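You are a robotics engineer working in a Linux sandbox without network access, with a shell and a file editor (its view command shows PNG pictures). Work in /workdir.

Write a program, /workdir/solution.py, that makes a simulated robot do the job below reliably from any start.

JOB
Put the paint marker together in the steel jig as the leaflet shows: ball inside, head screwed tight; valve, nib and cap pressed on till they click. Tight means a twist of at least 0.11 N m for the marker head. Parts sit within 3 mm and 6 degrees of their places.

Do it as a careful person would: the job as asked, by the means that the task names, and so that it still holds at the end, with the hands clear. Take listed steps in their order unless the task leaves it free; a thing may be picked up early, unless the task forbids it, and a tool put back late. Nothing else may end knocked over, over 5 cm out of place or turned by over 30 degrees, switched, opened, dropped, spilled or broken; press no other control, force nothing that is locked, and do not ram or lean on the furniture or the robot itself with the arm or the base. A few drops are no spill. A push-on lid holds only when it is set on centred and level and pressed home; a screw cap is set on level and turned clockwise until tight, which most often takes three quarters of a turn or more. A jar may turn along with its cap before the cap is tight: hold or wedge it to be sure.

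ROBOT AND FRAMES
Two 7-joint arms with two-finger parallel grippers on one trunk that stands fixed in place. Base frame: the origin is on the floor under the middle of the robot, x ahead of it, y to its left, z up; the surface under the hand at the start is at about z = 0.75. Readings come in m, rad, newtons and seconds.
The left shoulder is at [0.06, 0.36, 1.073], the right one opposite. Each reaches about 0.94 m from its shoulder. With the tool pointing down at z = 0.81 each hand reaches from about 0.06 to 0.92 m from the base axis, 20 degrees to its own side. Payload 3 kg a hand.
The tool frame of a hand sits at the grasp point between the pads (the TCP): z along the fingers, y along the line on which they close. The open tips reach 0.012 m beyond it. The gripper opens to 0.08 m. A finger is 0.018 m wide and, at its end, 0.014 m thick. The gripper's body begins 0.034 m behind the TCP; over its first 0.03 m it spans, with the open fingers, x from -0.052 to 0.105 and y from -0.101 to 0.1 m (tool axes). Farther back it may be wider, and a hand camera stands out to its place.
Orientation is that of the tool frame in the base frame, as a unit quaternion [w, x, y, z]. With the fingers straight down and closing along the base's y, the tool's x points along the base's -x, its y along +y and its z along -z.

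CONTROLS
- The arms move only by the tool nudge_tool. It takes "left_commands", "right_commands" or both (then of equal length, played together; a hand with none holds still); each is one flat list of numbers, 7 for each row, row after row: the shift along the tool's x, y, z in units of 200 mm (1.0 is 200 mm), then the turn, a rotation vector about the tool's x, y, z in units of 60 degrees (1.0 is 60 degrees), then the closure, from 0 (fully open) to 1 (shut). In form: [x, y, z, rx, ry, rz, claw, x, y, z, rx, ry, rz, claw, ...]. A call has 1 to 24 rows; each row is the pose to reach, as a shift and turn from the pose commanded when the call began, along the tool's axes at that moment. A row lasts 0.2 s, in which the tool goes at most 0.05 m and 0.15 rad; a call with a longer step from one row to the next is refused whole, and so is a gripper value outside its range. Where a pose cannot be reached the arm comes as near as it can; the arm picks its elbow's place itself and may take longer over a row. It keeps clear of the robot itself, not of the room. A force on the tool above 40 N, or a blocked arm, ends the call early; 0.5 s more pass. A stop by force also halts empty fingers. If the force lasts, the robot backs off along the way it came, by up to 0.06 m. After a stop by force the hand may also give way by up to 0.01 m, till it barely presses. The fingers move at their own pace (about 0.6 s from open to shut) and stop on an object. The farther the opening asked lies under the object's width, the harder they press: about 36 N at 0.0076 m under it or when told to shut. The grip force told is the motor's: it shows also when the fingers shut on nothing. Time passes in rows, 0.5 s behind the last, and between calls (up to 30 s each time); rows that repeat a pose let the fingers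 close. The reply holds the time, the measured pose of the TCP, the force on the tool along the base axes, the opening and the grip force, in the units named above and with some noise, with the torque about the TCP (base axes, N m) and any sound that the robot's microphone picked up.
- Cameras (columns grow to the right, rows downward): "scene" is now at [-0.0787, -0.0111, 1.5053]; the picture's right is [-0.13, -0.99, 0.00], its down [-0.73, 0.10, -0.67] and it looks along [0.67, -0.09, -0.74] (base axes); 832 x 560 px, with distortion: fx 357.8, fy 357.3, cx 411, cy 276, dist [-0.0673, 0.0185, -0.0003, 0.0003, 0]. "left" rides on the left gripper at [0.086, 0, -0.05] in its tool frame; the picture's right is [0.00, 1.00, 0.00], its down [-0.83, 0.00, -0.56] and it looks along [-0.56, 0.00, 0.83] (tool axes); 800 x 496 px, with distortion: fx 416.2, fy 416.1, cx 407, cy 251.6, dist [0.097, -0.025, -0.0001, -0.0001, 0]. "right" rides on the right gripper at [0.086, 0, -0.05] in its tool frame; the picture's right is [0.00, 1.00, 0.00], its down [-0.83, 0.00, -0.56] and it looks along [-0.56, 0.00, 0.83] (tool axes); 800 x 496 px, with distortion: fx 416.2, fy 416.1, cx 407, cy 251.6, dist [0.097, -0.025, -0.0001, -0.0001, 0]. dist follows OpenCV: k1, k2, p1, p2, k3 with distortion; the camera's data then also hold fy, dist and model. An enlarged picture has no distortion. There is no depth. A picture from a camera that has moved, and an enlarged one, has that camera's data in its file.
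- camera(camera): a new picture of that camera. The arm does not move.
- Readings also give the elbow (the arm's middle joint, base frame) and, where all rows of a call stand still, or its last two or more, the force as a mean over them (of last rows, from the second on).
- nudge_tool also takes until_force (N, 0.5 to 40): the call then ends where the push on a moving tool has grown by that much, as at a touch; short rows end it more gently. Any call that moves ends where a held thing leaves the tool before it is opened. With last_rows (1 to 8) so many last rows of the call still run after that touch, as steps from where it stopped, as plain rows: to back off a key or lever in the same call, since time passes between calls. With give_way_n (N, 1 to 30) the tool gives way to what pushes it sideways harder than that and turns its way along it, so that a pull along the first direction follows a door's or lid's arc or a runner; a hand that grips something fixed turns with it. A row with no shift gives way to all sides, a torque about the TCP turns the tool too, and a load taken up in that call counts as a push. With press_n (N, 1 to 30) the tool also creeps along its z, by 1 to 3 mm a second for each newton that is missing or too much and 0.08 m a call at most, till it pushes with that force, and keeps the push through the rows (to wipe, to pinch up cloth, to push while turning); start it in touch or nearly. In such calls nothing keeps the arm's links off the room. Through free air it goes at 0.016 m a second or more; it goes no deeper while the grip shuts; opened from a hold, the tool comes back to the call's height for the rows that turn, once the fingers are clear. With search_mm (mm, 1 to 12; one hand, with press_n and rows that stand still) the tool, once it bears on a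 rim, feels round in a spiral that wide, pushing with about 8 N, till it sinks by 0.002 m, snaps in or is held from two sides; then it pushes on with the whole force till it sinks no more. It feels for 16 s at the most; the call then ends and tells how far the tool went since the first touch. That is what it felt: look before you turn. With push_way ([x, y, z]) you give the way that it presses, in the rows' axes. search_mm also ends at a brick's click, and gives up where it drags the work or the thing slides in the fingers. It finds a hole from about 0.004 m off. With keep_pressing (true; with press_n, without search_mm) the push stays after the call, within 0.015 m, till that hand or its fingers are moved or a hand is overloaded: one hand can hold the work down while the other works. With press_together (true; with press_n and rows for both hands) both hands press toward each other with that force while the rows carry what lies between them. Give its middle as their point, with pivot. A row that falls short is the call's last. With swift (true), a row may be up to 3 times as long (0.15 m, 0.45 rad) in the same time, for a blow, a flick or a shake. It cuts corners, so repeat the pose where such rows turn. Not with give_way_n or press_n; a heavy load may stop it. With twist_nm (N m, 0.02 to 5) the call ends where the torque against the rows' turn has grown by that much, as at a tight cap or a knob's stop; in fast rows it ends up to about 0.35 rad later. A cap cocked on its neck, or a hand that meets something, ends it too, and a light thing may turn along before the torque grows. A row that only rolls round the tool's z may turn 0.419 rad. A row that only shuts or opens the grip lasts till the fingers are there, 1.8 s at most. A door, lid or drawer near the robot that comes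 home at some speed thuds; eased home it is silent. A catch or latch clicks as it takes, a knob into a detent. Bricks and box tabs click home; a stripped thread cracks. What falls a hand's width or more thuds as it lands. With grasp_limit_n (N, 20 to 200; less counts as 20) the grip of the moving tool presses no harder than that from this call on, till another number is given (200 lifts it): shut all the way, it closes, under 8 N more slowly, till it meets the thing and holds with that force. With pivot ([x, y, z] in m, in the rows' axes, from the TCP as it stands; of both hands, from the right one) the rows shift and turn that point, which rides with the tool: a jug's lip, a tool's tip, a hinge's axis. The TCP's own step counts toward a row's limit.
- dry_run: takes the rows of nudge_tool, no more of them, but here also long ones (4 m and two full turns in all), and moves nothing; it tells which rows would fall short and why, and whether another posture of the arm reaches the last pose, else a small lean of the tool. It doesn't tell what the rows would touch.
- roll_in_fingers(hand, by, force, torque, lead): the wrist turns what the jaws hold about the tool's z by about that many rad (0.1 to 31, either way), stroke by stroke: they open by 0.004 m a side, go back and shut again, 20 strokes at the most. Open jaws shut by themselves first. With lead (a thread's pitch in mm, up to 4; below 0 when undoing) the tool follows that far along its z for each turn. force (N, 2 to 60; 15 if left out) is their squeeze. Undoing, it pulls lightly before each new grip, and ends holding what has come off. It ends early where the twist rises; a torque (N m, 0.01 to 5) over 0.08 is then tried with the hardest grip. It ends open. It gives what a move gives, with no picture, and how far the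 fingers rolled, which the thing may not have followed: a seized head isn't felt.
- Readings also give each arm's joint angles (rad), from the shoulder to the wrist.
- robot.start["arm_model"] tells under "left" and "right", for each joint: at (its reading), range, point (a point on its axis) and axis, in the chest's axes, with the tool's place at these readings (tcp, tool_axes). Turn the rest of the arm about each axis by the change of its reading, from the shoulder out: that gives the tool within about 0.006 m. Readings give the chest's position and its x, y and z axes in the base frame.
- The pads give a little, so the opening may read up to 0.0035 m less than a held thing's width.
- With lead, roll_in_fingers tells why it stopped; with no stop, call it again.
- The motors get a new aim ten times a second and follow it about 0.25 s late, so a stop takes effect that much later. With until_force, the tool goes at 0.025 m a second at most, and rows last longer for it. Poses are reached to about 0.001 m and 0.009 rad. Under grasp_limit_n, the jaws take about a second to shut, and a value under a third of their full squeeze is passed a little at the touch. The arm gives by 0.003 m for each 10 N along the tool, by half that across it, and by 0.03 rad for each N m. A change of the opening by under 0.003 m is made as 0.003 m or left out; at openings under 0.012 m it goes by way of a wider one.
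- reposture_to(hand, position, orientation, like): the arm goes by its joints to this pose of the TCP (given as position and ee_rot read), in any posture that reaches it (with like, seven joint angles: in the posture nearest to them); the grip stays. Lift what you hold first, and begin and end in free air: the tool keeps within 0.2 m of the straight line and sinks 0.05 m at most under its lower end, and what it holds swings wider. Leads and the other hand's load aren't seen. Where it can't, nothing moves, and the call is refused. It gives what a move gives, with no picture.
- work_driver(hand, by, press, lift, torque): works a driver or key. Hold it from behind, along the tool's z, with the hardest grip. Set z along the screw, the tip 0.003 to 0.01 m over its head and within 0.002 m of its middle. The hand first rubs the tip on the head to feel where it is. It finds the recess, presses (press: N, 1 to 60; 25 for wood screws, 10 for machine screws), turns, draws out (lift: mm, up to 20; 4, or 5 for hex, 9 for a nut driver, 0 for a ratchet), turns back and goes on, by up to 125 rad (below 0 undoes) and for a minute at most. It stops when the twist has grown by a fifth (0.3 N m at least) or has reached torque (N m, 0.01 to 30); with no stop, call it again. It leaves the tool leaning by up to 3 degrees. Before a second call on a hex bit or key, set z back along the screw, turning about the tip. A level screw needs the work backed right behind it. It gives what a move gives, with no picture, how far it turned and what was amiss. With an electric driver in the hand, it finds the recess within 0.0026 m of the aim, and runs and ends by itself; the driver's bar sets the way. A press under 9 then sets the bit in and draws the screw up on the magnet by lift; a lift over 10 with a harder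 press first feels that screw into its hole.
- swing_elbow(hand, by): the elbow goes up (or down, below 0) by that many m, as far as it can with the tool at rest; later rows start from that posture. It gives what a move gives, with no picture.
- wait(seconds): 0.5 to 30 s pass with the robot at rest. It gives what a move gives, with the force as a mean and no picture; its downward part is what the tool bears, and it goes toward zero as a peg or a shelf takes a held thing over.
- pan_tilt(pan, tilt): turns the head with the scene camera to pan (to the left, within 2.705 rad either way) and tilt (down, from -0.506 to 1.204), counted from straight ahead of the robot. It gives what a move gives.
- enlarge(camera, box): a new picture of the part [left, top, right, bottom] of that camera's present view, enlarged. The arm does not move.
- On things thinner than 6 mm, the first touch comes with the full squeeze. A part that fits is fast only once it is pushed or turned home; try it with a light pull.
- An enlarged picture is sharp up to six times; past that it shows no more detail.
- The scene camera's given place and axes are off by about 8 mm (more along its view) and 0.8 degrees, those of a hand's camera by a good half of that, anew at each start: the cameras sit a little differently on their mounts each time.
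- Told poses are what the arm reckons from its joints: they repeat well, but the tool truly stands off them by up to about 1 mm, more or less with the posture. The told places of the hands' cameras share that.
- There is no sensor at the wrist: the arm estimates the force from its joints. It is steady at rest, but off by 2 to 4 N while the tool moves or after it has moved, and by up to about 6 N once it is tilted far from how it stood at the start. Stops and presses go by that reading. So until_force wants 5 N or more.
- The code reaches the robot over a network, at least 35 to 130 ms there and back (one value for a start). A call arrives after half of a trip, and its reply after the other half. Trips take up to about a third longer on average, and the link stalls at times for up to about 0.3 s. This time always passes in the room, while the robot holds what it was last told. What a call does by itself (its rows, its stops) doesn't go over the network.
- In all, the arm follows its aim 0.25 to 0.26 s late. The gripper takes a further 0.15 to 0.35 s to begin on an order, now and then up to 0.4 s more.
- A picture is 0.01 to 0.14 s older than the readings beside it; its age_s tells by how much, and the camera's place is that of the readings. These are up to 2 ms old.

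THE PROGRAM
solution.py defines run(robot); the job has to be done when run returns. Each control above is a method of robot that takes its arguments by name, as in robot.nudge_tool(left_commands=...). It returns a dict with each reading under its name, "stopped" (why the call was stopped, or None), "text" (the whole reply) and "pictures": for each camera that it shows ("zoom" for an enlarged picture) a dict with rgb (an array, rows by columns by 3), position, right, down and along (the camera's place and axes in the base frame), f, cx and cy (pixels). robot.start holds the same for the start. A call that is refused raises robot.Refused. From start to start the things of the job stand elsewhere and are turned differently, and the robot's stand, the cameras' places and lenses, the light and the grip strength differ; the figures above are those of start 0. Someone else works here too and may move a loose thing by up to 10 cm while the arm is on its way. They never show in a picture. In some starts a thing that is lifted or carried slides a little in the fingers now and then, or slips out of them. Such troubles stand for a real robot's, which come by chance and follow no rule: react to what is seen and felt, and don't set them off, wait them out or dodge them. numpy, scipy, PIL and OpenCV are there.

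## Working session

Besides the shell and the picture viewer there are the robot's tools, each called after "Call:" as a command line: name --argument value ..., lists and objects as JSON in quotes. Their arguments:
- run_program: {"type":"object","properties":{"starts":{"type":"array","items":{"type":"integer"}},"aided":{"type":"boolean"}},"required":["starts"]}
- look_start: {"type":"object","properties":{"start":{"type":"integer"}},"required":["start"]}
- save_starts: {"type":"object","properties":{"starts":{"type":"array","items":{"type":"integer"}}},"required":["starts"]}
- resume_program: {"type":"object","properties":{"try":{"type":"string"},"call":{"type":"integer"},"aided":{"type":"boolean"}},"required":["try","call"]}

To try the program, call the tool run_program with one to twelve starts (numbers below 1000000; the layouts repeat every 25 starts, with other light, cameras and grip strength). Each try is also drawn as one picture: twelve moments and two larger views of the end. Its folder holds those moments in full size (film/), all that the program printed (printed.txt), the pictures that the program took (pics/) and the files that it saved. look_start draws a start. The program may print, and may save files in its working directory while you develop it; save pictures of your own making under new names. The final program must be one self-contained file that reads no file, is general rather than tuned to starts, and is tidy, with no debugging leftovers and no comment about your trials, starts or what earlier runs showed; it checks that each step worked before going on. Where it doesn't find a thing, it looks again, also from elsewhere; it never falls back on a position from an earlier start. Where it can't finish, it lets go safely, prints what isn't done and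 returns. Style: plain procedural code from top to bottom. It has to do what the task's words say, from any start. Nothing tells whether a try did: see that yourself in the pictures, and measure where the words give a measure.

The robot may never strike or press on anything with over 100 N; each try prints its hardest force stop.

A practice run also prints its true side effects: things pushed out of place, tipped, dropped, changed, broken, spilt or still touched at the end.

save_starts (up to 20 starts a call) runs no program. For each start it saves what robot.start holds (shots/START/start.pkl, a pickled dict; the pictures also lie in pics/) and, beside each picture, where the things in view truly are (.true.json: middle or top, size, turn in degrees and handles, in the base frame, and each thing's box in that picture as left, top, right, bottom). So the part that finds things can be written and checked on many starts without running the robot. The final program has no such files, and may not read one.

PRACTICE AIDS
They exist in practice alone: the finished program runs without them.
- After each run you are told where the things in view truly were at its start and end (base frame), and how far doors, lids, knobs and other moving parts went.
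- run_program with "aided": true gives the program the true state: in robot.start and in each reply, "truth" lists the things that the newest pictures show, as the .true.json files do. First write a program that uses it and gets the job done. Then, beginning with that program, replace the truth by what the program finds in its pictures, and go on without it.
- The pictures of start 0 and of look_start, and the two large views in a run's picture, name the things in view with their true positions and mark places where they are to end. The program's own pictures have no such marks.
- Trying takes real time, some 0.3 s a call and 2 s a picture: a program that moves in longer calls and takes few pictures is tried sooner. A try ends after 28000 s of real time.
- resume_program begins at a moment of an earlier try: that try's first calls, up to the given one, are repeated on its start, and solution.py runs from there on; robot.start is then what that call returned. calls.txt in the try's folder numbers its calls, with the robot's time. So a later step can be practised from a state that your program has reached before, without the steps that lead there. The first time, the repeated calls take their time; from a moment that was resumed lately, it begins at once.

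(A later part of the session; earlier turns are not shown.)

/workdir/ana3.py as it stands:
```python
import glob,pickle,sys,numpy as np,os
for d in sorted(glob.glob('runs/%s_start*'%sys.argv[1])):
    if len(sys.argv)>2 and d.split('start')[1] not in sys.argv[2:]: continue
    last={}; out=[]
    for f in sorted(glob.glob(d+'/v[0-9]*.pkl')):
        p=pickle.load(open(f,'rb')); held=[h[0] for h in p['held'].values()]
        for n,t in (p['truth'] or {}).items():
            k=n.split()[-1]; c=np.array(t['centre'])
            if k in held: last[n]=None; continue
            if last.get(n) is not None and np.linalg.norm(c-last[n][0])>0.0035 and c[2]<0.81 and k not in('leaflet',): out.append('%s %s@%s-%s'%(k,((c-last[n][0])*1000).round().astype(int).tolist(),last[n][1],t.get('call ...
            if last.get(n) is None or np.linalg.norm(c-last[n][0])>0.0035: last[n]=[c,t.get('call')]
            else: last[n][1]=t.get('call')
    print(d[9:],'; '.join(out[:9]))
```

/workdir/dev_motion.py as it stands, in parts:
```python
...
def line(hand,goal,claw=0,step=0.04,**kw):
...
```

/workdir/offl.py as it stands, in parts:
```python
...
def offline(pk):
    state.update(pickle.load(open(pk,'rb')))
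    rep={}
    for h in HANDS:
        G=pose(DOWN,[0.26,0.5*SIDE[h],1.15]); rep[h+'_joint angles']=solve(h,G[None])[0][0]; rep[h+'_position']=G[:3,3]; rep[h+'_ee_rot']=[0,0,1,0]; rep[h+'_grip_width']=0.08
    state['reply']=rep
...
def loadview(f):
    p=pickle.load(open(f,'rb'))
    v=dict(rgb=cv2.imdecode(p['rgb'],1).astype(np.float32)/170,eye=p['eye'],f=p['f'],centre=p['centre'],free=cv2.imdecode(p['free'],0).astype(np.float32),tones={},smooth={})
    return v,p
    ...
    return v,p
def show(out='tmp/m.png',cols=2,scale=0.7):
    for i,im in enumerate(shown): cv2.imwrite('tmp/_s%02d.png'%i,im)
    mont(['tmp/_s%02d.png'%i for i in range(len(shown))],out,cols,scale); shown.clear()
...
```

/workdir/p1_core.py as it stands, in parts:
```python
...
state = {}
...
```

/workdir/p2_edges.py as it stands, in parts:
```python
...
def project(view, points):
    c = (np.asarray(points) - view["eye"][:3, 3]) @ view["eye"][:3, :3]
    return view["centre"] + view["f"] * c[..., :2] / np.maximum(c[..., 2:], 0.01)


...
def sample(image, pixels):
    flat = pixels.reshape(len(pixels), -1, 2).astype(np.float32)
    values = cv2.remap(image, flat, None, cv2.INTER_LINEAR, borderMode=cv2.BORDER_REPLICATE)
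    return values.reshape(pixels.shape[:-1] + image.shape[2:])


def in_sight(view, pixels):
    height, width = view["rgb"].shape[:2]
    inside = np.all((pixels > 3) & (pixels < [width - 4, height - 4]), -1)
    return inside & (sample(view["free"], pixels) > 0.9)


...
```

```bash
cd /workdir && python3 dg.py 028; python3 ana3.py 028 103 | cut -c1-400; grep -v '^\s*$' runs/028_start103/printed.txt | awk '/SAVED nib/{f=1} f' | cut -c1-190 | head -40
```

```text
start101 L1: J[-0.5,,0.44,0.93] ok@44 SHUT IN nib |nib~L down |barrelR ok@157 |ballL <thud> NOTE neck 1.45 ok@209 |valveL <snap> ok@271 |ringL ok@329 |headR ok@413 |nibL <snap> ok@470 |cap~L down |capR <snap> ok@577 The marker is put together.
start102 L2: J[0.24,-0.41,1.25] ok@38 SHUT IN cap |cap~L down |barrelL ok@139 |ballR !ball2(-0,-2,3 0/0) NOTE neck 1.45 ok@198 |valveR <snap> ok@267 |ringR ok@334 |headL ok@413 |nib~R down |nibR NOT TAKEN r [396.6 -33.6 768.2] F [-0.8 -0.4  0.5] w 0.0 |nibR <snap> ok@561 |capR <snap> ok@633 The marker is put together.
start103 L3: J[-0.23,1.01,0.09] ok@39 SHUT IN nib |nib~L down |barrel~R down <thud> down The barrel slipped out of the fingers. |barrel~R down |barrelR ok@248 |ballL <thud> NOTE neck 1.28 ok@300 |valveL <snap> ok@361 |ringL ok@417 |headR ok@504 |nibL <snap> ok@561 |cap~L down <thud> down <thud, thud> The cap slipped out of the fingers. shows118/0.00 shows119/0.00 shows118/0.00 Not done: cap pressed on.
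start104 L4: J[-0.86,-0.45,0.34] ok@41 SHUT IN head |head~L down |barrel~R down |barrelL ok@199 |ballR <thud> NOTE neck 1.15 ok@252 |valveR <snap> ok@322 |ringR ok@386 |headR ok@466 |nib~L down |nibR <snap> ok@572 |capR <snap> ok@646 The marker is put together.
start106 L6: J[-0.3,,0.21,0.14] ok@43 SHUT IN nib |nib~R down |barrelR ok@151 |ballR <thud> NOTE neck 1.34 ok@208 |valveL <snap> ok@281 |ringL ok@343 |head~L down |headR ok@460 |nibL <snap> ok@526 |capL <snap> ok@596 The marker is put together.
start107 L7: J[0.24,-0.63,0.5,] ok@39 |barrel~R down |barrelR ok@159 |ballL <thud> NOTE neck 0.84 ok@214 |valve~L down |valveL <snap> ok@319 |ringR ok@382 |headR ok@464 |nib~L down |nibL <snap> ok@551 |capL <snap> ok@615 The marker is put together.
start108 L8: J[-1.27,-0.24,0.29] ok@42 |barrelL ok@107 |ballL NOTE neck 1.38 ok@157 |valveR <snap> ok@221 |ringL ok@279 |head~R down |headR ok@406 |nib~R NOT TAKEN r [813.9 -93.4 766.4] F [-0.8  0.3  0.7] w 0.0 |nib~L down <thud> down The nib slipped out of the fingers. |nib~R down |nibR <snap> ok@582 |capL <thud> The cap slipped out of the fingers. |capR <snap> shows54/0.62 ok@686 The marker is put together.
start109 L9: J[-0.19,-0.32,0.71] ok@49 SHUT IN head |head~R down |barrelR ok@155 |ballR <thud> NOTE neck 1.52 ok@209 |valveL <snap> ok@280 |ringR ok@344 |headL ok@422 |nib~L down |nibR <snap> ok@521 |capL <snap> ok@590 The marker is put together.
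start110 L10: J[-0.09,-0.4,,0.07] ok@41 SHUT IN cap |cap~L down |barrelR ok@151 |ballL <thud> NOTE neck 1.42 ok@207 |valveL <snap> ok@276 |ringL ok@335 |headR ok@415 |nib~R down |nibR <snap> ok@517 |capL <snap> ok@586 The marker is put together.
start111 L11: J[0.24,-0.69,-0.14] ok@42 SHUT IN head |head~L down SHUT IN nib |nib~L down |barrelR ok@192 |ballR <thud> NOTE neck 0.86 ok@246 |valve~R |valve>R NOTE pushed [-0.49 45.    0.  ] short 25.2 |valve>R NOTE pushed [11.09 43.61  0.  ] short 19.6 |valve~L down |valve~R down |valveL <snap> ok@504 |ringR ok@568 |headL ok@645 |nibL <snap> ok@710 |capL !cap2(1,2,-0 89/90) <snap> ok@780 The marker is put together.
start118 L18: J[0.34,0.11,0.42] ok@43 |barrelR ok@119 |ballR <thud> NOTE neck 1.33 ok@172 |valve~L down |valveL <snap> ok@285 |ringL ok@345 |headL ok@426 |nib~L |nib~L !nib2(-2,-0,1 90/90) down |nibL <snap> ok@536 |capL <snap> ok@608 The marker is put together.
start119 L19: J[-0.72,0.5,,0.51] ok@43 |barrel~R down STOP[ (right hand): the held thing left the tool; the commanded pose is now] down The barrel slipped out of the fingers. |barrelR ok@164 |ballL !ball2(1,2,5 0/0) <thud> NOTE neck 1.19 ok@222 |valveL <snap> ok@288 |ringR ok@354 |head~R down |headL ok@481 |nibR <snap> ok@544 |cap~L down |capL <snap> ok@645 The marker is put together.
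start103 nib [-69, 97, 2]@47-73; barrel [-363, 14, 9]@104-131; barrel [27, 84, 26]@154-185; ball [4, -1, 0]@466-486; cap [-29, 793, -757]@576-596
SAVED nib 561
   seen jig 1 sup 0.62 col 0.90 [690.9   32.58 776.68] ax [0. 0. 1.] err [-2.1   2.58  0.68] tilt 0/0 gap -4.1
   seen cap 1 sup 0.68 col 0.97 [804.31  93.49 772.46] ax [-1.   -0.09  0.01] err [-2.69  2.49  0.46] tilt 89/90 gap -3.5
cap choose_loose left (0, 'ends', 7) 3.04
   board moved [ 0.29 -1.74]
   seen cap 2 sup 0.57 col 0.78 [806.84  92.49 772.51] ax [-0.99 -0.1  -0.01] err [-0.16  1.49  0.51] tilt 90/90 gap -1.2
   then (0, 'ends', 7) 2.24
   gripped l [806.2  97.6 781.4] F [-1.3  0.5  0.1] w 42.4
   goal [806.23  97.83 781.81] span 42.9
   set down cap [559.76 280.7  764.35] [-1.  0.  0.]
      #589 reposture_to ['heard: thud', 'stopped (left hand): the held thing left the tool; the commanded pose is now the measured one']
   set down cap [559.76 280.7  764.35] [0. 1. 0.]
      #591 reposture_to ['heard: thud, thud']
The cap slipped out of the fingers.
   seen jig 1 sup 0.62 col 0.90 [690.97  32.69 776.71] ax [0. 0. 1.] err [-2.03  2.69  0.71] tilt 0/0 gap -4.1
      #632 reposture_to ['it found no way there; nothing moved']
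      shows cap left 118 0.00
   seen jig 1 sup 0.59 col 0.89 [690.03  33.72 776.74] ax [-0.  0.  1.] err [-2.97  3.72  0.74] tilt 0/0 gap -4.6
      #694 reposture_to ['it found no way there; nothing moved']
      shows cap left 119 0.00
   seen jig 1 sup 0.59 col 0.89 [691.85  33.29 776.3 ] ax [0. 0. 1.] err [-1.15  3.29  0.3 ] tilt 0/0 gap -2.9
      #756 reposture_to ['it found no way there; nothing moved']
      shows cap left 118 0.00
Not done: cap pressed on.
```

```bash
cd /workdir && for s in 103 108 119; do echo == $s; grep -v '^\s*$' runs/028_start$s/printed.txt | grep -B9 -A1 "slipped" | grep -vE "seen|board moved|goal" | cut -c1-170; done; sed -n '583,594p' runs/028_start103/calls.txt | cut -c1-260
```

```text
== 103
barrel choose_loose right (np.float64(39.5), 75, 0, 90) 1.87
   then (np.float64(39.5), 75, 0, 90) 1.14
   gripped r [771.8 -59.2 768.6] F [-2.3  0.8 -0.5] w 45.6
   set down barrel [437.06  42.53 799.5 ] [0. 0. 1.]
      #118 nudge_tool ['heard: thud', 'stopped in row 4 (right hand): the held thing left the tool; the commanded pose is now the measured one']
   set down barrel [456.72 -37.56 799.5 ] [ 0. -0.  1.]
The barrel slipped out of the fingers.
--
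   then (0, 'ends', 7) 2.24
   gripped l [806.2  97.6 781.4] F [-1.3  0.5  0.1] w 42.4
   set down cap [559.76 280.7  764.35] [-1.  0.  0.]
      #589 reposture_to ['heard: thud', 'stopped (left hand): the held thing left the tool; the commanded pose is now the measured one']
   set down cap [559.76 280.7  764.35] [0. 1. 0.]
      #591 reposture_to ['heard: thud, thud']
The cap slipped out of the fingers.
== 108
nib choose_loose left (2.5, 'ends', 5) 3.43
   then (2.5, 'ends', 5) 2.55
   gripped l [829.2  -5.  766.1] F [-1.4  0.5 -0.8] w 34.2
   set down nib [550.91 178.54 757.5 ] [ 0.87 -0.5   0.  ]
      #472 reposture_to ['heard: thud', 'stopped (left hand): the held thing left the tool; the commanded pose is now the measured one']
   set down nib [630.91 178.3  757.5 ] [-0. -1.  0.]
The nib slipped out of the fingers.
--
cap choose left (16, -40, -2.5, 0) 1.94
   then (16, -40, -2.5, 0) 1.14
   gripped l [354.3  28.8 770. ] F [ 0.4  1.1 -1.8] w 27.8
      #612 reposture_to ['heard: thud', 'stopped (left hand): the held thing left the tool; the commanded pose is now the measured one']
The cap slipped out of the fingers.
== 119
barrel choose_loose right (np.float64(39.5), 75, 0, 0) 1.56
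   then (np.float64(39.5), 75, 0, 0) 0.75
   gripped r [ 796.2 -147.8  777.6] F [ 1.   0.2 -2.8] w 27.8
   set down barrel [438.84 -62.18 799.5 ] [ 0. -0.  1.]
      #82 reposture_to ['stopped (right hand): the held thing left the tool; the commanded pose is now the measured one']
   set down barrel [ 458.73 -142.2   799.5 ] [ 0. -0.  1.]
The barrel slipped out of the fingers.
583 957.0 s nudge_tool
584 958.7 s nudge_tool
585 959.5 s nudge_tool
586 961.0 s nudge_tool
587 968.4 s nudge_tool
588 969.8 s reposture_to
589 971.0 s reposture_to
590 972.8 s reposture_to
591 974.7 s reposture_to
592 976.1 s nudge_tool
593 979.1 s reposture_to
594 982.2 s reposture_to
```

View /workdir/runs/028_start103/film.png

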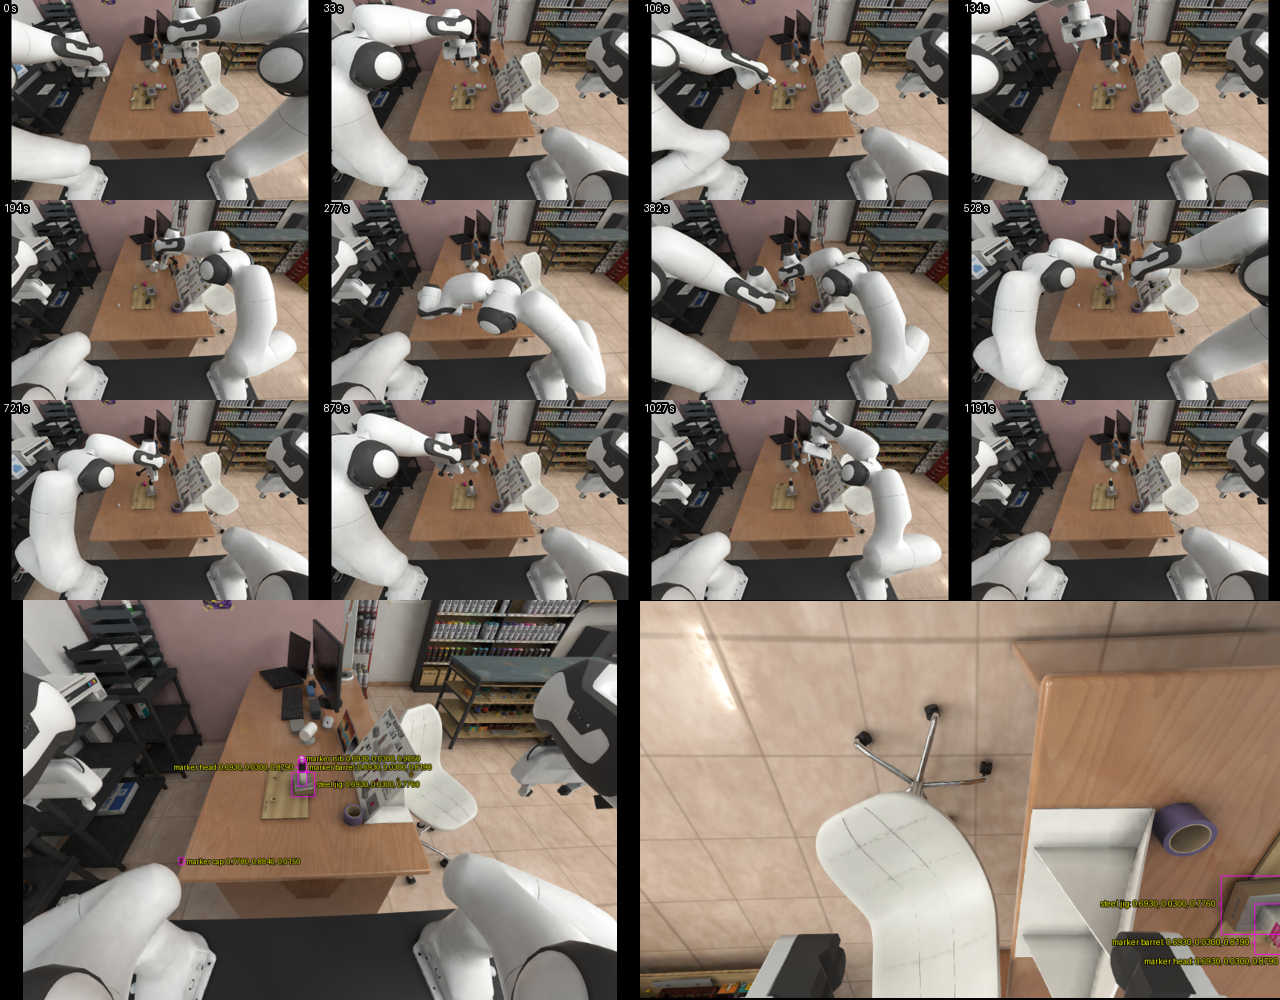

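```bash
cd /workdir && grep -v '^\s*$' runs/028_start111/printed.txt | awk '/SAVED ball/{f=1} /SAVED valve/{f=0} f' | grep -vE "seen (jig|head|cap|nib|ring)|^         |base|held" | cut -c1-230 | head -40; cat > t34.py <<'EOF'
exec(open('offl.py').read())
ims=[]
for d in ('028_start103','028_start111','028_start104'):
    offline('runs/%s/s0.pkl'%d); B=state['board']
    xs,ys=np.arange(0.6,-0.55,-0.002),np.arange(0.6,-0.65,-0.002)
    cells=np.stack(np.meshgrid(xs,ys,[0],indexing='ij'),-1)[:,:,0]+B[:3,3]
    out=np.zeros(cells.shape,np.float32)
    for f in sorted(glob.glob('runs/%s/v*_tile.pkl'%d))[::-1]:
        v,p=loadview(f); px=project(v,cells); ok=in_sight(v,px); out[ok]=sample(v['rgb'],px)[ok]
    im=np.clip(out[...,::-1]*255,0,255).astype(np.uint8).copy()
    for k in range(0,len(xs),50): cv2.line(im,(0,k),(len(ys),k),(255,255,0),1); cv2.putText(im,'%.1f'%xs[k],(2,k+12),0,0.4,(0,255,255))
    for k in range(0,len(ys),50): cv2.line(im,(k,0),(k,len(xs)),(255,255,0),1); cv2.putText(im,'%.1f'%ys[k],(k+2,len(xs)-4),0,0.4,(0,255,255))
    ims.append(im)
cv2.imwrite('tmp/m.png',np.hstack(ims))
EOF
python3 t34.py
```

```text
SAVED ball 246
   seen valve 1 sup 0.41 col 0.91 [873.86 -13.42 760.67] ax [ 0.91  0.01 -0.41] err [2.86 3.58 0.67] tilt 114/115 gap -2.7
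valve choose_loose right (np.float64(-4.8), 150, 2.5, 0) 7.36
   board moved [-0.19  1.69]
   seen valve 2 sup 0.62 col 0.95 [870.3  -17.27 760.66] ax [ 0.91  0.02 -0.41] err [-0.7  -0.27  0.66] tilt 114/115 gap -0.2
   seen valve 1 sup 0.41 col 0.90 [875.49 -13.93 760.67] ax [ 0.91  0.01 -0.41] err [4.49 3.07 0.67] tilt 114/115 gap -0.7
valve choose_push right None 5.96
   board moved [ 2.28 -1.04]
   seen valve 2 sup 0.65 col 0.93 [870.8  -17.98 760.67] ax [ 0.91  0.01 -0.41] err [-0.2  -0.98  0.67] tilt 114/115 gap -0.4
   then None 5.18
      #311 nudge_tool ["stopped in row 13 (right hand): the force on the tool changed by as much as was asked; the commanded pose now lies on the row's line, as far along as the tool got"]
NOTE pushed [-0.49 45.    0.  ] short 25.2
   seen valve 1 sup 0.39 col 0.90 [876.99  -7.67 760.74] ax [ 0.89 -0.22 -0.39] err [4.99 3.33 0.74] tilt 113/115 gap 1.8
valve choose_push right None 6.84
   board moved [0.34 0.75]
   seen valve 2 sup 0.77 col 0.89 [872.18 -11.88 760.64] ax [ 0.88 -0.22 -0.42] err [ 0.18 -0.88  0.64] tilt 114/115 gap -1.7
   then None 5.34
      #350 nudge_tool ['right hand out of reach, approached as far as the arm can: row 15 (row 15: the arm is stretched; short by 0.004 m and 0.0 rad)', "stopped in row 15 (right hand): the force on the tool changed by as much as 
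NOTE pushed [11.09 43.61  0.  ] short 19.6
   seen valve 1 sup 0.41 col 0.91 [878.49   5.43 760.7 ] ax [ 0.9  -0.18 -0.4 ] err [3.49 2.43 0.7 ] tilt 113/115 gap -0.7
valve choose_loose left (np.float64(-4.8), 150, 0, 0) 7.07
   board moved [-0.68  1.87]
   seen valve 2 sup 0.43 col 0.94 [874.77   3.27 760.58] ax [ 0.88 -0.18 -0.43] err [-0.23  0.27  0.58] tilt 115/115 gap -1.9
   then (np.float64(-4.8), 150, 7.5, 0) 7.89
   gripped l [871.4   6.1 772.3] F [-1.4 -1.1 -0.9] w 21.0
   goal [871.13   6.48 772.62] span 22.5
   set down valve [442.6   92.41 760.58] [-0.88  0.18 -0.43]
   down l [446.9  88.2 770.9] F [-3.7  0.  13.1] w 21.0
   goal [445.95  89.28 772.23]
   seen valve 1 sup 0.64 col 0.91 [446.72  97.73 760.66] ax [-0.89  0.18 -0.41] err [ 3.72  5.73 -0.34] tilt 114/115 gap -4.3
valve choose_loose right (np.float64(3.0), 105, 2.5, 0) 2.34
   board moved [-0.02  0.84]
   seen valve 2 sup 0.61 col 0.79 [442.61  91.27 760.66] ax [-0.88  0.16 -0.44] err [-0.39 -0.73 -0.34] tilt 116/115 gap -0.8
   then (np.float64(3.0), 105, 2.5, 0) 1.40
   gripped r [439.9  92.2 766.7] F [-0.5 -0.1  0. ] w 21.3
   goal [439.98  91.76 766.17] span 22.5
   set down valve [442.14 -26.7  761.25] [ 0.5  -0.87  0.  ]
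      #431 nudge_tool ["stopped in row 8 (right hand): the force on the tool changed by as much as was asked; the commanded pose now lies on the row's line, as far along as the tool got"]
   down r [443.  -27.1 768.3] F [ 0.8  0.5 -0.3] w 21.3
   goal [442.07 -26.62 767.92]
```

View /workdir/tmp/m.png

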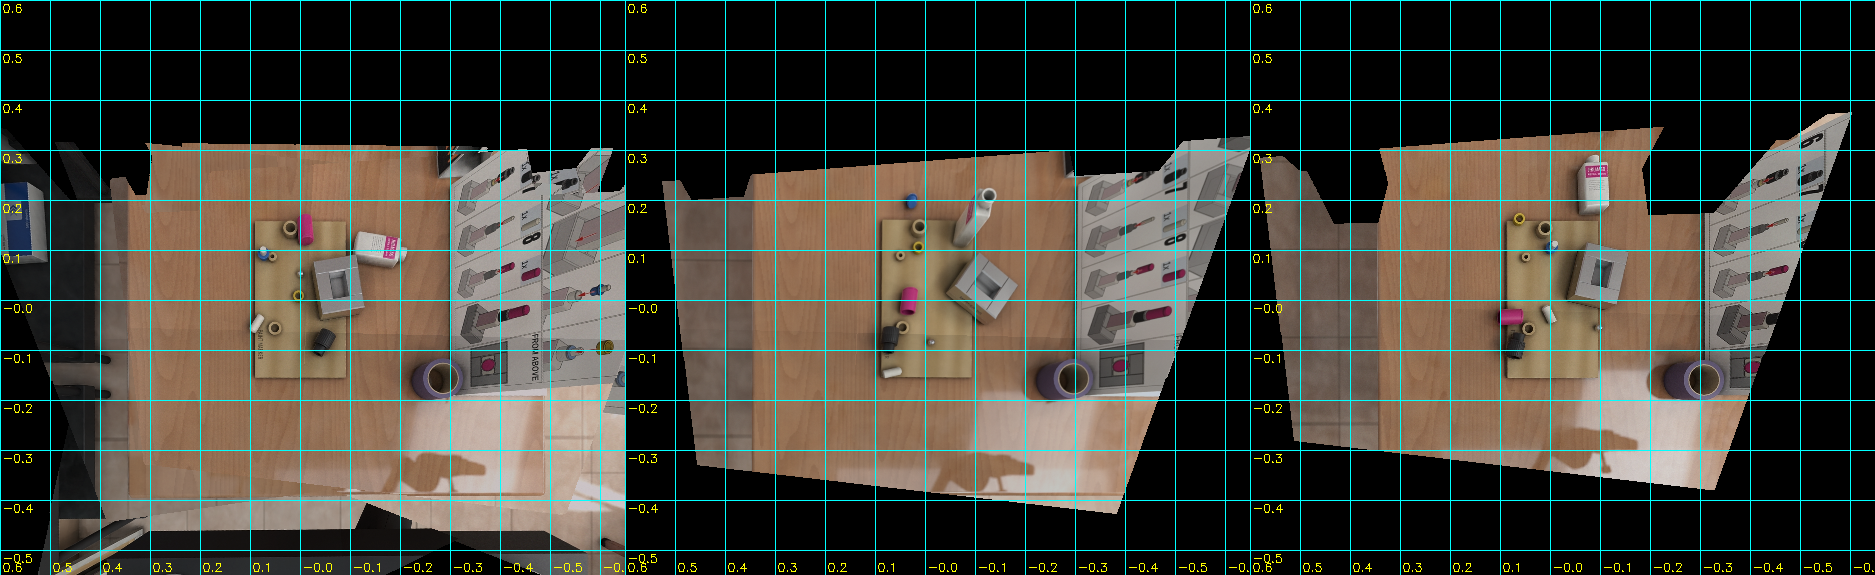

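```bash
cd /workdir && ls && cat mk.sh && wc -l p*.py dev_*.py
```

```text
__pycache__
ana1.py
ana2.py
ana3.py
bak1
base.py
data.py
dev_common.py
dev_motion.py
dev_run.py
devlib.py
dg.py
ex1.py
ex2.py
ex3.py
ex4.py
ex5.py
ex6.py
ex7.py
ex8.py
exlib.py
mk.sh
mont.py
offl.py
p1_core.py
p2_edges.py
p2a_shapes.py
p2b_models.py
p2c_tones.py
p2d_find.py
p3_robot.py
p4_plan.py
p5_fit.py
p5_search.py
p6_job.py
pics
runs
shots
solution.py
start0
t1.py
t10.py
t11.py
t12.py
t13.py
t14.py
t15.py
t16.py
t17.py
t18.py
t19.py
t2.py
t20.py
t21.py
t22.py
t23.py
t24.py
t25.py
t26.py
t27.py
t28.py
t29.py
t2b.py
t3.py
t30.py
t31.py
t32.py
t33.py
t34.py
t4.py
t5.py
t6.py
t7.py
t8.py
t9.py
tab.py
tmp
#!/bin/bash
cd /workdir
cat p1_core.py p2a_shapes.py p2b_models.py p2c_tones.py p2_edges.py p2d_find.py p3_robot.py p4_plan.py p5_search.py p5_fit.py p6_job.py "$@" > solution.py
python3 -m py_compile solution.py
  127 p1_core.py
   98 p2_edges.py
   92 p2a_shapes.py
   15 p2b_models.py
   33 p2c_tones.py
  133 p2d_find.py
  190 p3_robot.py
  404 p4_plan.py
  139 p5_fit.py
  178 p5_search.py
  494 p6_job.py
   58 dev_common.py
   27 dev_motion.py
    2 dev_run.py
 1990 total
```

```bash
cd /workdir && cat p1_core.py p3_robot.py
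```

```text
import itertools

import cv2
import numpy as np
from scipy.spatial.transform import Rotation

MM = 0.001
UP = np.array([0.0, 0.0, 1.0])
DOWN = np.diag([-1.0, 1.0, -1.0])
HANDS = ("left", "right")
SIDE = {"left": 1.0, "right": -1.0}

state = {}


# ---------------------------------------------------------------- geometry

def unit(v):
    v = np.asarray(v, float)
    return v / np.maximum(np.linalg.norm(v, axis=-1, keepdims=True), 1e-12)


def turn(vector):
    return Rotation.from_rotvec(vector).as_matrix()


def about(axis, degrees):
    return turn(np.multiply.outer(np.radians(degrees), np.eye(3)["xyz".index(axis)]))


def turn_vector(R):
    return Rotation.from_matrix(R).as_rotvec()


def pose(R, p):
    R, p = np.asarray(R, float), np.asarray(p, float)
    T = np.zeros(np.broadcast_shapes(R.shape[:-2], p.shape[:-1]) + (4, 4))
    T[..., :3, :3], T[..., :3, 3], T[..., 3, 3] = R, p, 1.0
    return T


def shift(v):
    return pose(np.eye(3), v)


def turned_about(point, R):
    return pose(R, point - R @ point)


def inverse(T):
    return np.linalg.inv(T)


def apply(T, points):
    return np.asarray(points, float) @ T[:3, :3].T + T[:3, 3]


def swing(a, b):
    """The shortest turn that takes direction a to direction b."""
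    axis = np.cross(a, b)
    if np.linalg.norm(axis) < 1e-9:
        axis = np.cross(a, [0.6, 0.8, 0.1])
    return turn(unit(axis) * np.arccos(np.clip(unit(a) @ unit(b), -1, 1)))


def angle(a, b):
    return np.degrees(np.arccos(np.clip(np.sum(unit(a) * unit(b), axis=-1), -1, 1)))


# -------------------------------------------------------------- kinematics

def load_arms(start):
    chest = pose(np.array(start["chest axes"]).T, start["chest position"])
    state["arm"] = {}
    for hand in HANDS:
        m = start["arm_model"][hand]
        state["arm"][hand] = {
            "at": np.array(m["at"]), "range": np.array(m["range"]),
            "point": apply(chest, m["point"]), "axis": unit(np.array(m["axis"]) @ chest[:3, :3].T),
            "tool": chest @ pose(turn(turn_vector(np.array(m["tool_axes"]).T)), m["tcp"])}


def forward(hand, q):
    """Tool poses, joint points and joint axes for rows of joint angles."""
    arm = state["arm"][hand]
    R, t = np.tile(np.eye(3), (len(q), 1, 1)), np.zeros((len(q), 3))
    points, axes = np.zeros((2, len(q), 7, 3))
    for j in range(7):
        points[:, j], axes[:, j] = R @ arm["point"][j] + t, R @ arm["axis"][j]
        R = R @ turn(np.outer(q[:, j] - arm["at"][j], arm["axis"][j]))
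        t = points[:, j] - R @ arm["point"][j]
    return pose(R, t) @ arm["tool"], points, axes


def solve(hand, goals, seed=None, steps=40):
    """Joint angles for tool poses, elbow up; with the strain of each posture (inf: out of reach)."""
    arm = state["arm"][hand]
    low, high = arm["range"][:, 0] + 0.12, arm["range"][:, 1] - 0.12
    low[3] = 0.58
    if seed is None:
        out = goals[:, :3, 3] - 0.15 * goals[:, :3, 2] - arm["point"][0]
        q = np.tile([0.0, 0.3, 0.0, 1.9, 0.0, 0.9, 0.0], (len(goals), 1))
        q[:, 0] = np.arctan2(out[:, 1], out[:, 0]) * np.sign(arm["axis"][0, 2])
        T, _, axes = forward(hand, q)
        x = np.array([swing(g[:3, 2], t[:3, 2]) @ g[:3, 0] for g, t in zip(goals, T)])
        roll = np.arctan2(np.sum(np.cross(T[:, :3, 0], x) * axes[:, 6], 1), np.sum(T[:, :3, 0] * x, 1))
        middle = arm["range"][6].mean()
        q[:, 6] = (roll - middle + np.pi) % (2 * np.pi) - np.pi + middle
    else:
        q = np.array(np.broadcast_to(seed, (len(goals), 7)))
    for step in range(steps + 1):
        T, points, axes = forward(hand, q)
        miss = np.hstack([goals[:, :3, 3] - T[:, :3, 3],
                          0.3 * turn_vector(goals[:, :3, :3] @ T[:, :3, :3].transpose(0, 2, 1))])
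        J = np.concatenate([np.cross(axes, T[:, None, :3, 3] - points), 0.3 * axes], 2).transpose(0, 2, 1)
        JJ = J @ J.transpose(0, 2, 1)
        if step == steps:
            break
        rest = -0.15 * q * [0, 0, 1, 0, 0.3, 0, 0] * (seed is None and step < steps - 10)
        push = np.linalg.solve(JJ + 3e-4 * np.eye(6), miss[..., None] - J @ rest[..., None])
        dq = (J.transpose(0, 2, 1) @ push)[..., 0] + rest
        q = np.clip(q + dq / np.maximum(1, np.abs(dq).max(1, keepdims=True) / 0.4), low, high)
    room = np.minimum(q - low, high - q)
    agility = np.sqrt(np.maximum(np.linalg.eigvalsh(JJ)[:, 0], 0))
    strain = (np.maximum(0, 1 - room / 0.45) ** 2).sum(1) + 2 * np.maximum(0, 1 - agility / 0.08) ** 2
    strain += 0.15 * (q[:, 2] ** 2 + q[:, 4] ** 2)
    return q, np.where(np.linalg.norm(miss, axis=1) < 1.0 * MM, strain, np.inf)


# ------------------------------------------------------------ robot orders

def order(name, **arguments):
    try:
        reply = getattr(state["robot"], name)(**arguments)
    except state["robot"].Refused as refusal:
        return {"stopped": "refused", "text": str(refusal)}
    if "left_position" in reply:
        state["reply"] = reply
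    state["clicks"] += any("snap" in line or "click" in line for line in reply["text"].split("\n") if "heard" in line)
    return reply


def other(hand):
    return HANDS[1 - HANDS.index(hand)]


def tool(hand):
    w, x, y, z = state["reply"][hand + "_ee_rot"]
    return pose(Rotation.from_quat([x, y, z, w]).as_matrix(), state["reply"][hand + "_position"])


def joints(hand):
    return np.array(state["reply"][hand + "_joint angles"])


def width(hand):
    return state["reply"][hand + "_grip_width"]


def force(hand):
    return np.array(state["reply"][hand + "_contact_force"])


def between(a, b, step):
    """Poses on the straight way from a to b, b included, no more than step (m) and a row's turn apart."""
    way, swivel = b[:3, 3] - a[:3, 3], turn_vector(b[:3, :3] @ a[:3, :3].T)
    n = int(max(np.linalg.norm(way) / step, np.linalg.norm(swivel) / 0.13)) + 1
    share = np.arange(1, n + 1)[:, None] / n
    return pose(turn(share * swivel) @ a[:3, :3], a[:3, 3] + share * way)


def nudge(hand, poses, **options):
    steps = inverse(tool(hand)) @ np.array(poses)
    rows = np.c_[steps[:, :3, 3] / 0.2, turn_vector(steps[:, :3, :3]) / np.radians(60),
                 np.full(len(steps), state["closure"][hand])]
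    return order("nudge_tool", **{hand + "_commands": rows.ravel().tolist()}, **options)


def follow(hand, path, step=0.04, **options):
    """Takes the tool through the poses of a path; True unless something stopped it."""
    path = list(path)
    while path:
        rows, last = [], tool(hand)
        while path and len(rows) < 20:
            rows.append(between(last, path[0], step)[0])
            last = rows[-1]
            if np.allclose(last, path[0], atol=1e-6):
                path.pop(0)
        if nudge(hand, rows + rows[-1:], **options)["stopped"]:
            return False
        if np.linalg.norm(tool(hand)[:3, 3] - last[:3, 3]) > 0.01 or gap_angle(tool(hand), last) > 4:
            return False
    return True


def gap_angle(a, b):
    return np.degrees(np.linalg.norm(turn_vector(a[:3, :3] @ b[:3, :3].T)))


def move_exactly(hand, goal, step=0.04, **options):
    arrived = follow(hand, [goal], step, **options)
    for _ in range(2):
        if arrived and np.linalg.norm(tool(hand)[:3, 3] - goal[:3, 3]) > 0.45 * MM:
            arrived = follow(hand, [goal])
    return arrived


def creep(hand, goal):
    """Goes slowly to a pose, or till it touches something; returns how far it is from the pose."""
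    if not move_exactly(hand, goal, 2 * MM, until_force=7):
        nudge(hand, [shift(-1.0 * MM * unit(goal[:3, 3] - tool(hand)[:3, 3])) @ tool(hand)] * 2)
    return np.linalg.norm(tool(hand)[:3, 3] - goal[:3, 3])


def set_fingers(hand, opening):
    state["closure"][hand] = float(np.clip(1 - opening / 0.08, 0, 1))
    for _ in range(3):
        before = width(hand)
        nudge(hand, [tool(hand)])
        if abs(width(hand) - opening) < 1.5 * MM or abs(width(hand) - before) < 0.5 * MM:
            return


# ----------------------------------------------------------------- cameras

# Corners of a finger (mm; y from the face of its pad), and the stretches of edge between them.
FINGER = {"T": (6.35, 4.2, 12.25), "A": (8.1, 14.43, 11.43), "B": (8.3, 9.47, 10.82), "C": (8.45, 9.4, -4.72),
          "D": (8.3, 14.4, -4.67), "E": (8.67, 8.03, -4.9), "F": (-3.65, 8.0, -4.94), "G": (8.48, 15.6, -4.83),
          "H": (9.15, 19.56, -11.76)}
FINGER_EDGES = [("TB", 0, 0.9), ("BC", 0.12, 0.95), ("AD", 0.15, 0.95), ("EF", 0.1, 0.95), ("GH", 0.1, 0.95),
                ("CE", 0.25, 0.8), ("DG", 0.25, 0.8)]
FINGER_BLOCKS = [[(x, y, z) for x in (-9, 9) for y in (-0.5, 15) for z in (-5, 12.5)],
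                 [(x, y, z) for x in (-10.5, 10.5) for y, z in ((7, -5), (16, -5), (5, -34), (28, -34), (22, -14))]]
FRAME = np.array([800, 496])


def on_finger(points, side, opening):
    return (np.array(points, float) * MM + [0, opening / 2, 0]) * [1, side, 1]


def on_edge(pair, share):
    return (1 - share) * np.array(FINGER[pair[0]]) + share * np.array(FINGER[pair[1]])


def told_eye(picture):
    axes = np.array([picture["right"], picture["down"], picture["along"]]).T
    return pose(turn(turn_vector(axes)), picture["position"])


def eye_of(hand):
    return tool(hand) @ state["camera"][hand]["mount"]


def enlarge(hand, box):
    """A view of a box of a hand camera's picture, with the fingers masked."""
    camera = state["camera"][hand]
    picture = order("enlarge", camera=hand, box=[int(round(edge)) for edge in box])["pictures"]["zoom"]
    lens = {"eye": camera["mount"], "f": picture["f"], "centre": np.array([picture["cx"], picture["cy"]])}
    free = np.ones(picture["rgb"].shape[:2], np.float32)
    for side in (-1, 1):
        for block in FINGER_BLOCKS:
            corners = project(lens, on_finger(block, side, width(hand)))
            cv2.fillConvexPoly(free, cv2.convexHull(np.round(corners).astype(np.int32)), 0)
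    return make_view(picture["rgb"] * camera["gain"], eye_of(hand), lens["f"], lens["centre"], free)


def look_at(hand, points, border=8 * MM):
    """The closest view of these points from where the hand is; None if their middle is out of sight."""
    camera = state["camera"][hand]
    seen = apply(inverse(eye_of(hand)), points)
    xy = seen[:, :2] / np.maximum(seen[:, 2:], 0.02)
    pixels = camera["centre"] + camera["f"] * xy * (1 + camera["bend"] * np.minimum((xy ** 2).sum(1, keepdims=True), 1))
    centre = (pixels.min(0) + pixels.max(0)) / 2
    if np.any(centre < 0) or np.any(centre > FRAME):
        return None
    size = np.ptp(pixels, axis=0) + 2 * border * camera["f"] / seen[:, 2].mean()
    size = FRAME * np.clip((size / FRAME).max(), 1 / 6, 1)
    corner = np.clip(centre - size / 2, 0, FRAME - size)
    return enlarge(hand, np.r_[corner, corner + size])


def finger_edges(T, view, reach):
    return segments([on_finger([on_edge(pair, a), on_edge(pair, b)], side, view["opening"])
                     for side in (-1, 1) for pair, a, b in FINGER_EDGES], 0.5 * MM)


def calibrate(hand, picture, start_tool):
    """Finds how the camera truly sits on the hand, and its colour cast, from the fingers in its picture."""
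    told = inverse(start_tool) @ told_eye(picture)
    camera = {"mount": told, "gain": np.float32(1 / 255), "f": picture["f"],
              "centre": np.array([picture["cx"], picture["cy"]]), "bend": picture.get("dist", [0])[0]}
    state["camera"][hand] = camera
    views = []
    for opening, sides in ((0.08, [-1]), (0.08, [1]), (0.012, [-1, 1])):
        set_fingers(hand, opening)
        corners = np.vstack([on_finger(list(FINGER.values()), side, width(hand)) for side in sides])
        view = look_at(hand, apply(tool(hand), corners), 9 * MM)
        views.append(dict(view, eye=told, opening=width(hand), free=np.ones_like(view["free"]), sides=sides))
    set_fingers(hand, 0.08)
    borders = [(on_edge("BC", share), (0, 0.9, 0)) for share in np.linspace(0.06, 0.94, 5)]
    borders += [(on_edge("EF", share), (0, 0.7, 0)) for share in (0.12, 0.3)] + [((8.3, 6.5, 10.9), (0, 0, 1.1))]
    places, lighter = np.array(borders).transpose(1, 0, 2)
    shifts = np.stack(np.meshgrid(*[np.arange(-14, 14.1, 0.7) * MM] * 3), -1).reshape(-1, 1, 3)
    score = -20 * (shifts ** 2).sum((1, 2))
    for view in views:
        grey = cv2.GaussianBlur(view["rgb"].mean(2), (0, 0), view["f"] / 260)
        for side, sign in [(side, sign) for side in view["sides"] for sign in (-1, 1)]:
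            pixels = project(view, shifts + on_finger(places + sign * lighter, side, view["opening"]))
            score += sign * np.concatenate([sample(grey, some).mean(1) for some in np.array_split(pixels, 4)])
    T, support = fit_edges(finger_edges, shift(shifts[score.argmax(), 0]), views,
                           np.array([1.0, 0.8, 0.5, 0.4, 0.3, 0.3]) * MM, (0.003,) * 3 + (0.006,) * 3)
    camera["mount"] = inverse(T) @ told
    flank = np.linspace(on_edge("BC", 0.2), on_edge("BC", 0.8), 20) + [0, 2.5, 0]
    white = np.mean([np.median(sample(view["rgb"], project(view, apply(T, on_finger(flank, side, view["opening"])))), 0)
                     for view in views for side in view["sides"]], 0)
    camera["gain"] = (white.mean() / white / 255).astype(np.float32)
    return support
```

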